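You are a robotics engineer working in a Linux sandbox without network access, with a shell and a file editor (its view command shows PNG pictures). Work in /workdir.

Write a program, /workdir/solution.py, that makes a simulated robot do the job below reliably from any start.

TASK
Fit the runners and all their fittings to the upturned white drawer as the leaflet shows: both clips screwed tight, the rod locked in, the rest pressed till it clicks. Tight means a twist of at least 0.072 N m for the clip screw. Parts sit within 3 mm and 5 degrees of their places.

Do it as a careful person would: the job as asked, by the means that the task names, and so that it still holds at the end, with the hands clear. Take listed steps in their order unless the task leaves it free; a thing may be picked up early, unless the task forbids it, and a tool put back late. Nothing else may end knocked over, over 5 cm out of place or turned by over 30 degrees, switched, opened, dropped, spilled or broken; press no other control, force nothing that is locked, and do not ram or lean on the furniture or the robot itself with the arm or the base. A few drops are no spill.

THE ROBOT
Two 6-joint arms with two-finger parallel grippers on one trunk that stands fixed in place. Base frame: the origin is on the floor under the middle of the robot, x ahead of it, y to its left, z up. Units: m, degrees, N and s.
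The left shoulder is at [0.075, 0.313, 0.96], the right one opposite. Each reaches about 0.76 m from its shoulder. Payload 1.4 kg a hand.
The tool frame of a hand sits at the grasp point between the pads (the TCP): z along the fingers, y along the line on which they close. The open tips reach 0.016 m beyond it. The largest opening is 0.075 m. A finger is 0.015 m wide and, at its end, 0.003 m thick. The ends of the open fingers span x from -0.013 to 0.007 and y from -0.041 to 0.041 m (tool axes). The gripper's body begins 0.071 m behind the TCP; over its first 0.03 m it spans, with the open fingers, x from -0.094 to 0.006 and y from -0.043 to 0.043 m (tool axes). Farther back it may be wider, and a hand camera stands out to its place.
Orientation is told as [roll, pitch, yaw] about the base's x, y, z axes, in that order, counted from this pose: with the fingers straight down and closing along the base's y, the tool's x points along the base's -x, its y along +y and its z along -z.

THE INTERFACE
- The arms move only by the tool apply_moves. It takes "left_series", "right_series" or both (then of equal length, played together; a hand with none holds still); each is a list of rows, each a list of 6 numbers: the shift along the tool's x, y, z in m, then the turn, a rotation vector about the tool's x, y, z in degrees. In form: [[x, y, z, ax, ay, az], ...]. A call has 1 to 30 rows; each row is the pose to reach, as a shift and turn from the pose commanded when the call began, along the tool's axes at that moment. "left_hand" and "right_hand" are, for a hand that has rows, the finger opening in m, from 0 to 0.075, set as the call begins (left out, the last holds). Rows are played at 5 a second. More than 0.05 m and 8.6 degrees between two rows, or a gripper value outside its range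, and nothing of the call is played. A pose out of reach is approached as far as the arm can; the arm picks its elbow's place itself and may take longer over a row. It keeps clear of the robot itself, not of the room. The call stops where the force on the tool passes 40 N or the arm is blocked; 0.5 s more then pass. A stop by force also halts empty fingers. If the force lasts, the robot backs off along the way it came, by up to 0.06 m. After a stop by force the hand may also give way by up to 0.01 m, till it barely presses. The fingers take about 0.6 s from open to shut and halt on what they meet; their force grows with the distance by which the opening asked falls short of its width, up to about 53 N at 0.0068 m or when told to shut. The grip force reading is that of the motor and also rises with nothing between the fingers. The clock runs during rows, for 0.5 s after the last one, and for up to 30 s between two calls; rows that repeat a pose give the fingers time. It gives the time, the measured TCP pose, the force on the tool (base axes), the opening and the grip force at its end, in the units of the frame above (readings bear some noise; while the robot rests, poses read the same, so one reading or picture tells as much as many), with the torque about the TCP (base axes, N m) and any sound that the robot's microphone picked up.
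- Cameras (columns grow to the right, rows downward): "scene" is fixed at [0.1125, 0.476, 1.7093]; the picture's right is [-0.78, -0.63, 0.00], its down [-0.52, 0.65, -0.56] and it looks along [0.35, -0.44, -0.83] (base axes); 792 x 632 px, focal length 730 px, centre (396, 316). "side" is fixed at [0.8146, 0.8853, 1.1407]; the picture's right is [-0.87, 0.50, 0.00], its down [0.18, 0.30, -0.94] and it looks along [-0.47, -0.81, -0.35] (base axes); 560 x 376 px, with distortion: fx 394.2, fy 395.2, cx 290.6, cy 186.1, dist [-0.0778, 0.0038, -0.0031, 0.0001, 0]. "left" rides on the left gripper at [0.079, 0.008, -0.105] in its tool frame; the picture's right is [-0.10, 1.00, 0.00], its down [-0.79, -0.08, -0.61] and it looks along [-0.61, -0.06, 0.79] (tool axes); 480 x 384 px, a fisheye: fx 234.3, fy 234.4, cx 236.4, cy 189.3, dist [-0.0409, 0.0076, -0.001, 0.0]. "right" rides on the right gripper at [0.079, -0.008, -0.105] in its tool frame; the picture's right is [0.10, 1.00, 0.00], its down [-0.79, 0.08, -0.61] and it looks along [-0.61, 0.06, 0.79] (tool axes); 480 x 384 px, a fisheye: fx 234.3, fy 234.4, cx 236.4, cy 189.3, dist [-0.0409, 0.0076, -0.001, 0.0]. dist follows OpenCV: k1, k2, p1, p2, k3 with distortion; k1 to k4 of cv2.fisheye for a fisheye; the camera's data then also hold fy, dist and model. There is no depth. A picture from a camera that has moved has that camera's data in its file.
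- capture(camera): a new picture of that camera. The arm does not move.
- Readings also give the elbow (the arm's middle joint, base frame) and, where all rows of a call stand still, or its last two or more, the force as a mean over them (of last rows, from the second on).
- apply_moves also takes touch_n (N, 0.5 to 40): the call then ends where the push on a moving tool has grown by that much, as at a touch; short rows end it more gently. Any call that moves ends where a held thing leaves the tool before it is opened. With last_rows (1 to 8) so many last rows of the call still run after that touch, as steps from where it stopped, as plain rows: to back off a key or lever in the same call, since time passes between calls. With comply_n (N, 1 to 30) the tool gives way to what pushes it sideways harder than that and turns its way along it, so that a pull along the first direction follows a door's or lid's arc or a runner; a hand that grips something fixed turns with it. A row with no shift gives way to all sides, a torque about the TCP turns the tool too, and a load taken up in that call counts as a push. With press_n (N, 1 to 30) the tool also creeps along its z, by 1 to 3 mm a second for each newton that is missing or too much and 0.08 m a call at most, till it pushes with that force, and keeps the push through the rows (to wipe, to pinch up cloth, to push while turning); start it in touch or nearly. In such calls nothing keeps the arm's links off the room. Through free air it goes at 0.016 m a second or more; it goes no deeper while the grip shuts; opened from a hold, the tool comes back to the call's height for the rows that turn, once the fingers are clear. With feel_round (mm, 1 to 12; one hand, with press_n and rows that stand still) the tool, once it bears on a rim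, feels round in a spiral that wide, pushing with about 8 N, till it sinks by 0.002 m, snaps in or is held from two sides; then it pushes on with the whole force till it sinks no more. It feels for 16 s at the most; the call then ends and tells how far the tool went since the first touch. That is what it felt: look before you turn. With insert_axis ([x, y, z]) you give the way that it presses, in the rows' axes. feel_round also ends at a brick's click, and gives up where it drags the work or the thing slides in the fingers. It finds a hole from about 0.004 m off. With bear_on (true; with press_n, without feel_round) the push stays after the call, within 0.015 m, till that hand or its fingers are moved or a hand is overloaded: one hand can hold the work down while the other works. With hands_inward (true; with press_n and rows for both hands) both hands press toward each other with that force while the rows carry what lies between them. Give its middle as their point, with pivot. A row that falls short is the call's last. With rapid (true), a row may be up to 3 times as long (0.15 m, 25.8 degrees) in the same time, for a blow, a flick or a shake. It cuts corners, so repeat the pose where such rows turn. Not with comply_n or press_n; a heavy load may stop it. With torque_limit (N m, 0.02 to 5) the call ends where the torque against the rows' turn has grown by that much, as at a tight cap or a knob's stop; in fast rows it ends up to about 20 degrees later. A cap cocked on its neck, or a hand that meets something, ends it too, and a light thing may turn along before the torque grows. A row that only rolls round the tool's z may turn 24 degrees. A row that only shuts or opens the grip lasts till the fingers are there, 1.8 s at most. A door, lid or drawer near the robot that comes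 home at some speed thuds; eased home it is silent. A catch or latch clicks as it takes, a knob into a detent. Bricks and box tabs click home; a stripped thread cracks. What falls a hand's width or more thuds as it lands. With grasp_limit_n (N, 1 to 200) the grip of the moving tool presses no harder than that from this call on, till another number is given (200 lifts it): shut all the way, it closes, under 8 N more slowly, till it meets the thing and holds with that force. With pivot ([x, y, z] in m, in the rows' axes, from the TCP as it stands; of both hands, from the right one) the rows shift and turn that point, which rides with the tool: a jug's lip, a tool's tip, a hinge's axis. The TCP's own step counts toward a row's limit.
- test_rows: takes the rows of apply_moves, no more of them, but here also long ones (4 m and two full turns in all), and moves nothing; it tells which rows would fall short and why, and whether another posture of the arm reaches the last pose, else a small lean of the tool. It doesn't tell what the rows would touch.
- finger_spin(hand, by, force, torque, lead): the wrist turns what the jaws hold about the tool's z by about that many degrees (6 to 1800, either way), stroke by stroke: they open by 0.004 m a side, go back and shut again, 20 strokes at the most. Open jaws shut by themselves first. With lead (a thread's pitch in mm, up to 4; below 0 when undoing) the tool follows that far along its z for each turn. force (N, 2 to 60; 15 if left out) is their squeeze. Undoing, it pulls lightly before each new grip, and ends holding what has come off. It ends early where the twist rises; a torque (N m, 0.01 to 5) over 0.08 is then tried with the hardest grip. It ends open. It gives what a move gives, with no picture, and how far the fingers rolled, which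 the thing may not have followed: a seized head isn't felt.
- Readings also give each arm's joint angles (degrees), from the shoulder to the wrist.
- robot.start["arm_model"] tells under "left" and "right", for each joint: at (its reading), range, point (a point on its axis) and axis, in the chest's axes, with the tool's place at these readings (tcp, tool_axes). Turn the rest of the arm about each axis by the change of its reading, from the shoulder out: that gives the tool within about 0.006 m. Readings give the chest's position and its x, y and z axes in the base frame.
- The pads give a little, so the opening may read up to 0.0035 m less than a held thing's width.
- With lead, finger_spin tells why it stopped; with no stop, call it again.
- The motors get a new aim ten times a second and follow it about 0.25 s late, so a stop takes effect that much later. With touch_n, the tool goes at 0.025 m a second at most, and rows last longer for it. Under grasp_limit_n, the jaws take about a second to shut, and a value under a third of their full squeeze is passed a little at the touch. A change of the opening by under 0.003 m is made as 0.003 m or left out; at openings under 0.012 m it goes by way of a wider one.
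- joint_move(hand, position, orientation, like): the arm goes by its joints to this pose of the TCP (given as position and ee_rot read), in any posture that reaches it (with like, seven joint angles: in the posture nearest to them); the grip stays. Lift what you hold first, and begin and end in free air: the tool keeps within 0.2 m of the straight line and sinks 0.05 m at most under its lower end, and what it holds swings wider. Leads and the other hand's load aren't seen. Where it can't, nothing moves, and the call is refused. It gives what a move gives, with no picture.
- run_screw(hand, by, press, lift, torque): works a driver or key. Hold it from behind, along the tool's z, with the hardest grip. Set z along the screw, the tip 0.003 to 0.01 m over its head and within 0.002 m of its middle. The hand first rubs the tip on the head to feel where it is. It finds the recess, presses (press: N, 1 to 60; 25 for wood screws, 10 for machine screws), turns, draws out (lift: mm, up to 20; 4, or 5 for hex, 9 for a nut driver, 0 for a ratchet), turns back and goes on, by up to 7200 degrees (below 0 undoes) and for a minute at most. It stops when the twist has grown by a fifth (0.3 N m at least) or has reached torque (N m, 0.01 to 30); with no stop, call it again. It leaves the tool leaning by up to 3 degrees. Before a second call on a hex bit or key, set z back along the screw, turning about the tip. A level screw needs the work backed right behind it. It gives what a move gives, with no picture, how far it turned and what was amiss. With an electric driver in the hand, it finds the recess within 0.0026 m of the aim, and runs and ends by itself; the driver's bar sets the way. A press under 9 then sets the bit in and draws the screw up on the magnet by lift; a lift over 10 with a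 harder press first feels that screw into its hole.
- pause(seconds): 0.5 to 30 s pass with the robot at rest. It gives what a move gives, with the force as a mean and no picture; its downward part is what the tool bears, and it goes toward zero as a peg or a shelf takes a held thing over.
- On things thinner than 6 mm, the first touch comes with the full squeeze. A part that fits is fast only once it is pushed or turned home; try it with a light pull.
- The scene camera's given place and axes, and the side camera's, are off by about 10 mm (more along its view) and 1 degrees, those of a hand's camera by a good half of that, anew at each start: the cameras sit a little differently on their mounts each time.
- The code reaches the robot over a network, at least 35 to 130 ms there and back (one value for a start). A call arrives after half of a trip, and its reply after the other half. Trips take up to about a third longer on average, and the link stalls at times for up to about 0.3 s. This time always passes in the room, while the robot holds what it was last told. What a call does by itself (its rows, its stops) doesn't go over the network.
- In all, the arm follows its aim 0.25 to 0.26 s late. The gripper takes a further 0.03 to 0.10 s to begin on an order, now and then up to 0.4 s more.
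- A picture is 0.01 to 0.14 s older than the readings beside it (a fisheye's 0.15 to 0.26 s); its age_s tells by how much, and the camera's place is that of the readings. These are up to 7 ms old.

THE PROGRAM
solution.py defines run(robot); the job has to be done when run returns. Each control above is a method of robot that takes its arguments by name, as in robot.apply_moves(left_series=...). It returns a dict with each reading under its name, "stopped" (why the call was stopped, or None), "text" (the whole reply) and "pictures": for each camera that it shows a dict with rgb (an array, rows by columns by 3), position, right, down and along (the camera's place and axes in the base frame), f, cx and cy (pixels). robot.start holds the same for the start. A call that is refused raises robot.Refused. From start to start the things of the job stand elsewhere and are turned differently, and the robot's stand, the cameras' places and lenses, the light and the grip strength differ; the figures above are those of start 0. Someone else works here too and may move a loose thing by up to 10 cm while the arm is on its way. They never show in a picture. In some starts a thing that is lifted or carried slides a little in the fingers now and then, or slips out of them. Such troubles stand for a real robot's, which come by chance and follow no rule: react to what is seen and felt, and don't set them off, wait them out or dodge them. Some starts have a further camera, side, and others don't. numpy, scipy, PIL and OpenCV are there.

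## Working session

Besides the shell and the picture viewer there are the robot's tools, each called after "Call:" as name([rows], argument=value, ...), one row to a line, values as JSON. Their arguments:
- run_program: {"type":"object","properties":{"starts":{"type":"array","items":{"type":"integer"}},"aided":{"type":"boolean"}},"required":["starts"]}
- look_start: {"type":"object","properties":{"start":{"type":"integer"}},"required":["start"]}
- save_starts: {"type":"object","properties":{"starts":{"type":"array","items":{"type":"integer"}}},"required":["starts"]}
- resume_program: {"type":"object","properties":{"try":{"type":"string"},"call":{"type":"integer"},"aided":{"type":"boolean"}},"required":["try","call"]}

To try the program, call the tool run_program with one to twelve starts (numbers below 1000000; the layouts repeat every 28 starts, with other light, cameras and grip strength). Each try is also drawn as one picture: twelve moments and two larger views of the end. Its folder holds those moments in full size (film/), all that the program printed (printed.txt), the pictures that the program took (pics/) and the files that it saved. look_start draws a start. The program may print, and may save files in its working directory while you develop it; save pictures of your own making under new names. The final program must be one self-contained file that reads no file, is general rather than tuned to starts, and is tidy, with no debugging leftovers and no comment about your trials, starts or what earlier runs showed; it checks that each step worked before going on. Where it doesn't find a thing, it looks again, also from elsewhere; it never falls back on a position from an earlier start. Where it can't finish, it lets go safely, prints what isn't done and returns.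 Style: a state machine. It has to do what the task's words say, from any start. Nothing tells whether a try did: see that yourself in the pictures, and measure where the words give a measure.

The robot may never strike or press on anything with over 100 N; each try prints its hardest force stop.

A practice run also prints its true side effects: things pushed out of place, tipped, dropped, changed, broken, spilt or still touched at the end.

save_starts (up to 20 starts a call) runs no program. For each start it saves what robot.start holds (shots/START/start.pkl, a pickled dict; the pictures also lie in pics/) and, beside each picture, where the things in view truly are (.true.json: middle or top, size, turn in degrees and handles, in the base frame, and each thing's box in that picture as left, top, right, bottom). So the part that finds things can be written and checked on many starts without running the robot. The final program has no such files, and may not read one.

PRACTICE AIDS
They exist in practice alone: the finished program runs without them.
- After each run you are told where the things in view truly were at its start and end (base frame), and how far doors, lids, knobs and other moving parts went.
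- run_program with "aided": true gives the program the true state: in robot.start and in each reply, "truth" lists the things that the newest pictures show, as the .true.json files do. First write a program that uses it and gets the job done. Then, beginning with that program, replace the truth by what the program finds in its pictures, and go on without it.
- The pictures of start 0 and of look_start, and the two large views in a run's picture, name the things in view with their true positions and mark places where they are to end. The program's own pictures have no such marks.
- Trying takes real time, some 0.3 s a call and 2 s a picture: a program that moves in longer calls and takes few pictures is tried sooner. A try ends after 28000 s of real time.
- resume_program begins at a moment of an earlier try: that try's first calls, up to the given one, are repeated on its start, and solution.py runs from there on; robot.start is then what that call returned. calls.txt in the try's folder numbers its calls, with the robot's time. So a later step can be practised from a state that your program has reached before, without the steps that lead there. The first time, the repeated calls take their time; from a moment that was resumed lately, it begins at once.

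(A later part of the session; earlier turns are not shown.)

View /workdir/v/a.png

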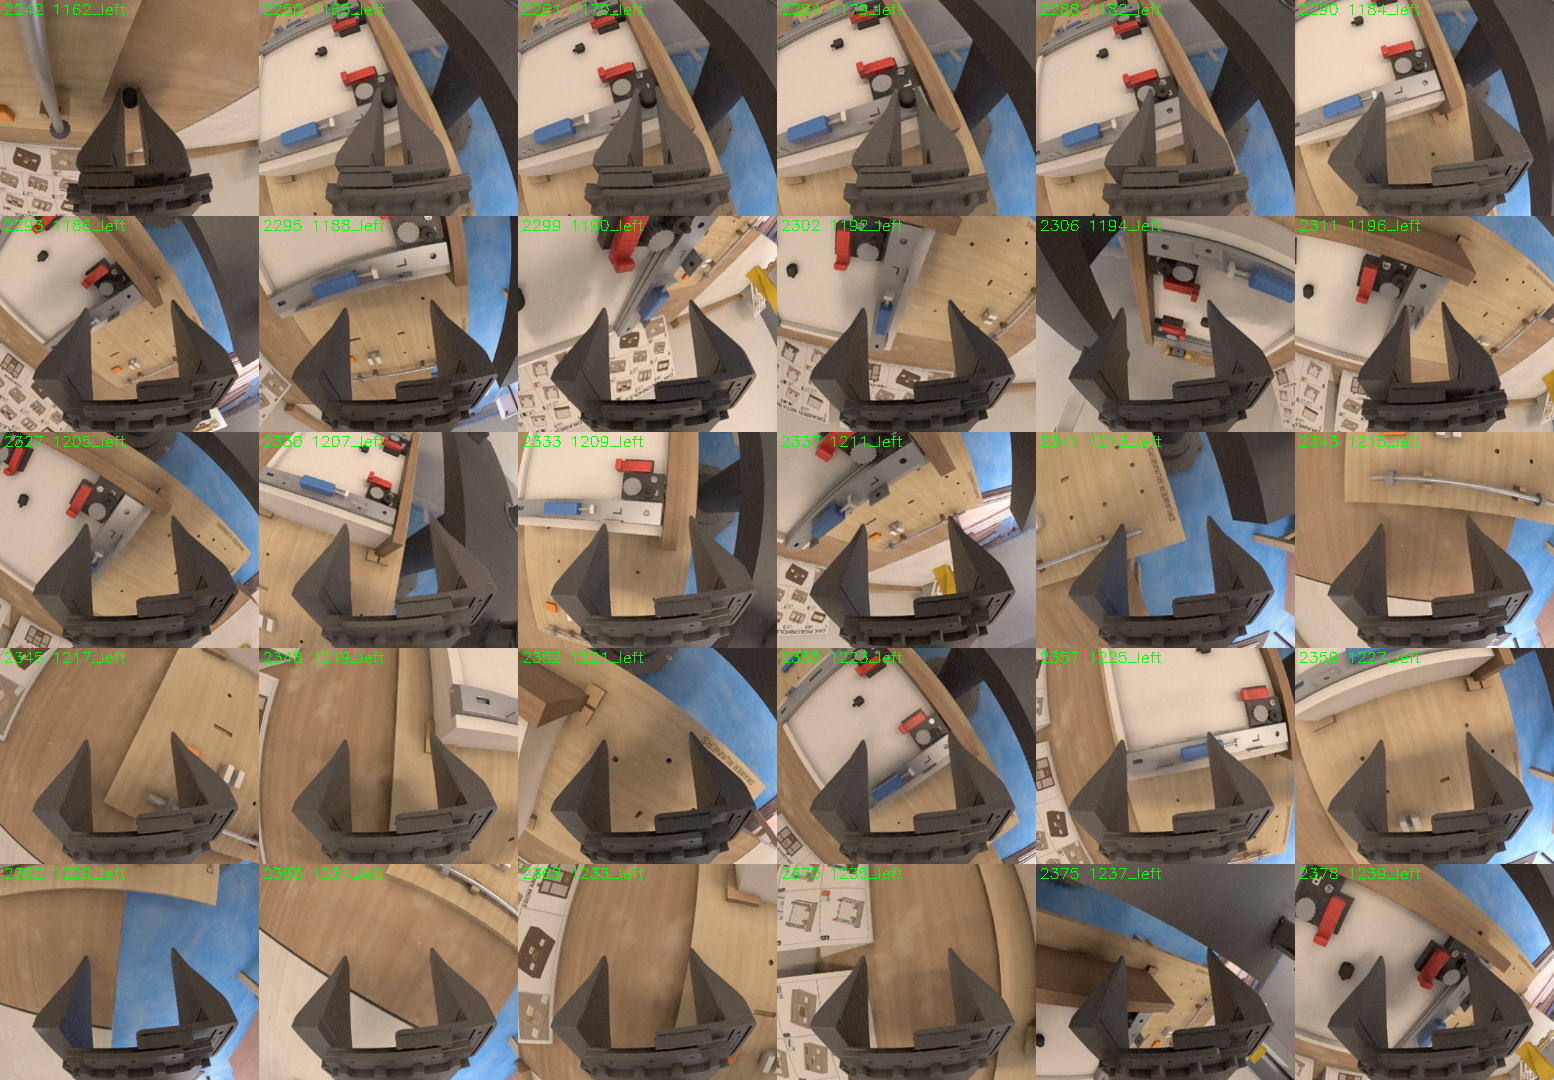

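View /workdir/v/b.png

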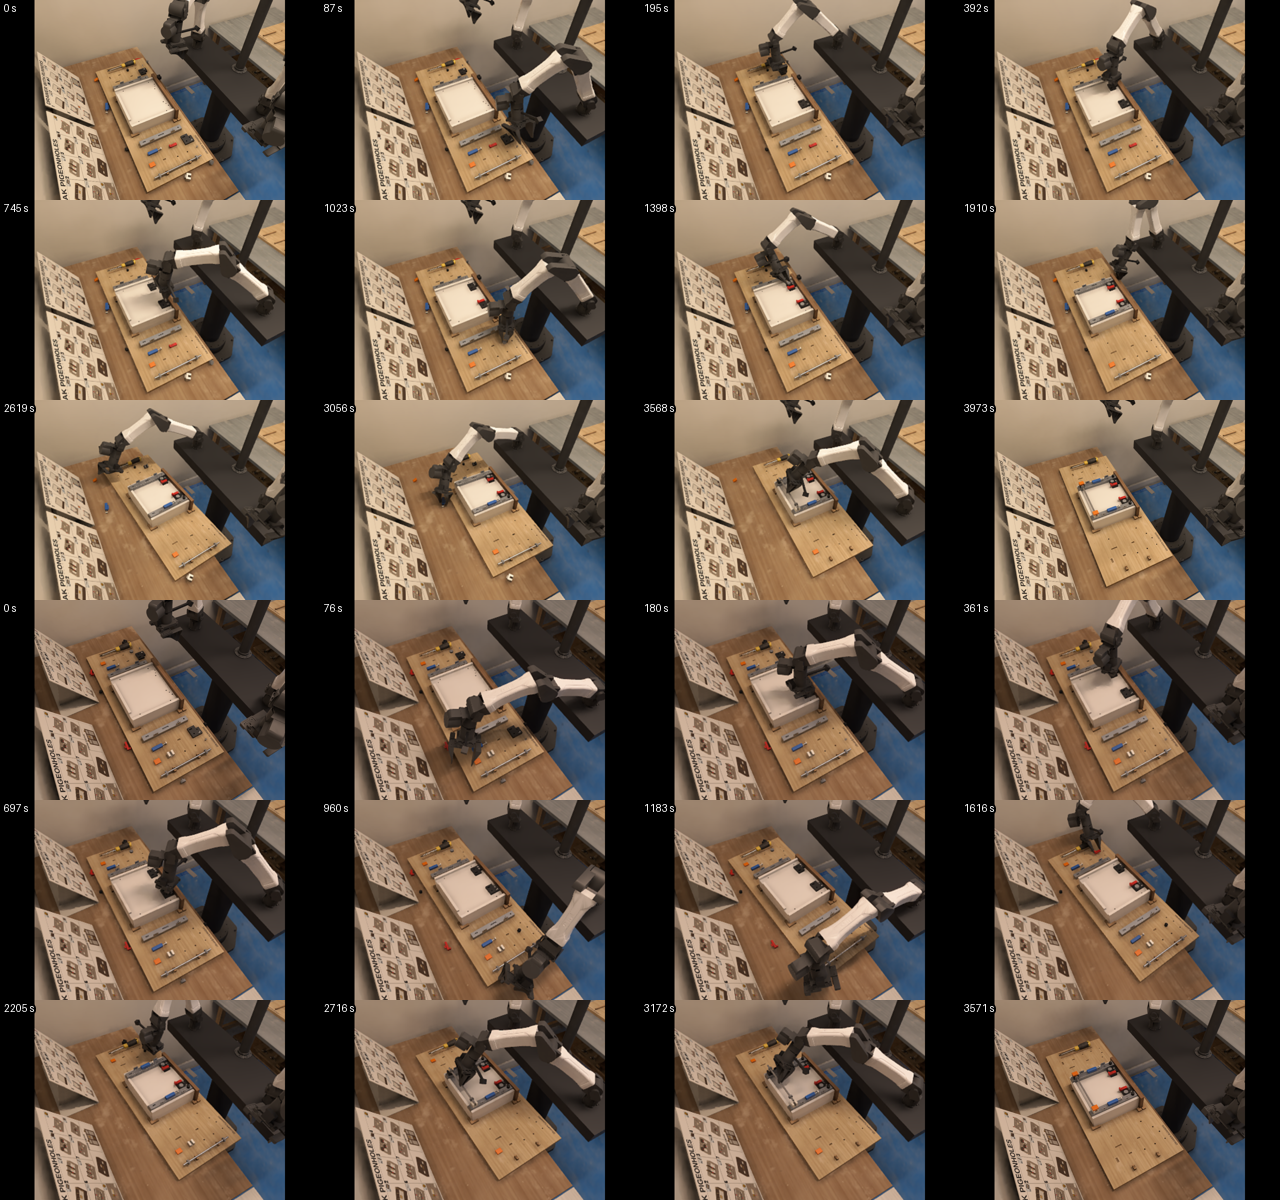

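```bash
cd /workdir; cmp solution.py runs/043_start645/solution.py && cmp solution.py bak/clean_043.py && echo same; cat runs/043_start*/printed.txt | sort | uniq -c
```

```text
same
     11 All parts are fitted.
      1 Not fitted: left buffer, right damper, right buffer, right bearing, left bearing, rod, right lock, left lock
      1 grasp was broken off: Trouble()
      2 recover was broken off: Trouble()
```

```bash
cd /workdir && cmp solution.py bak/clean_043.py && echo identical && python3 -m py_compile solution.py && echo compiles && wc -l solution.py && grep -nE "open\(|pickle|truth|imwrite|np\.load|np\.save" solution.py | head
```

```text
identical
compiles
3178 solution.py
```

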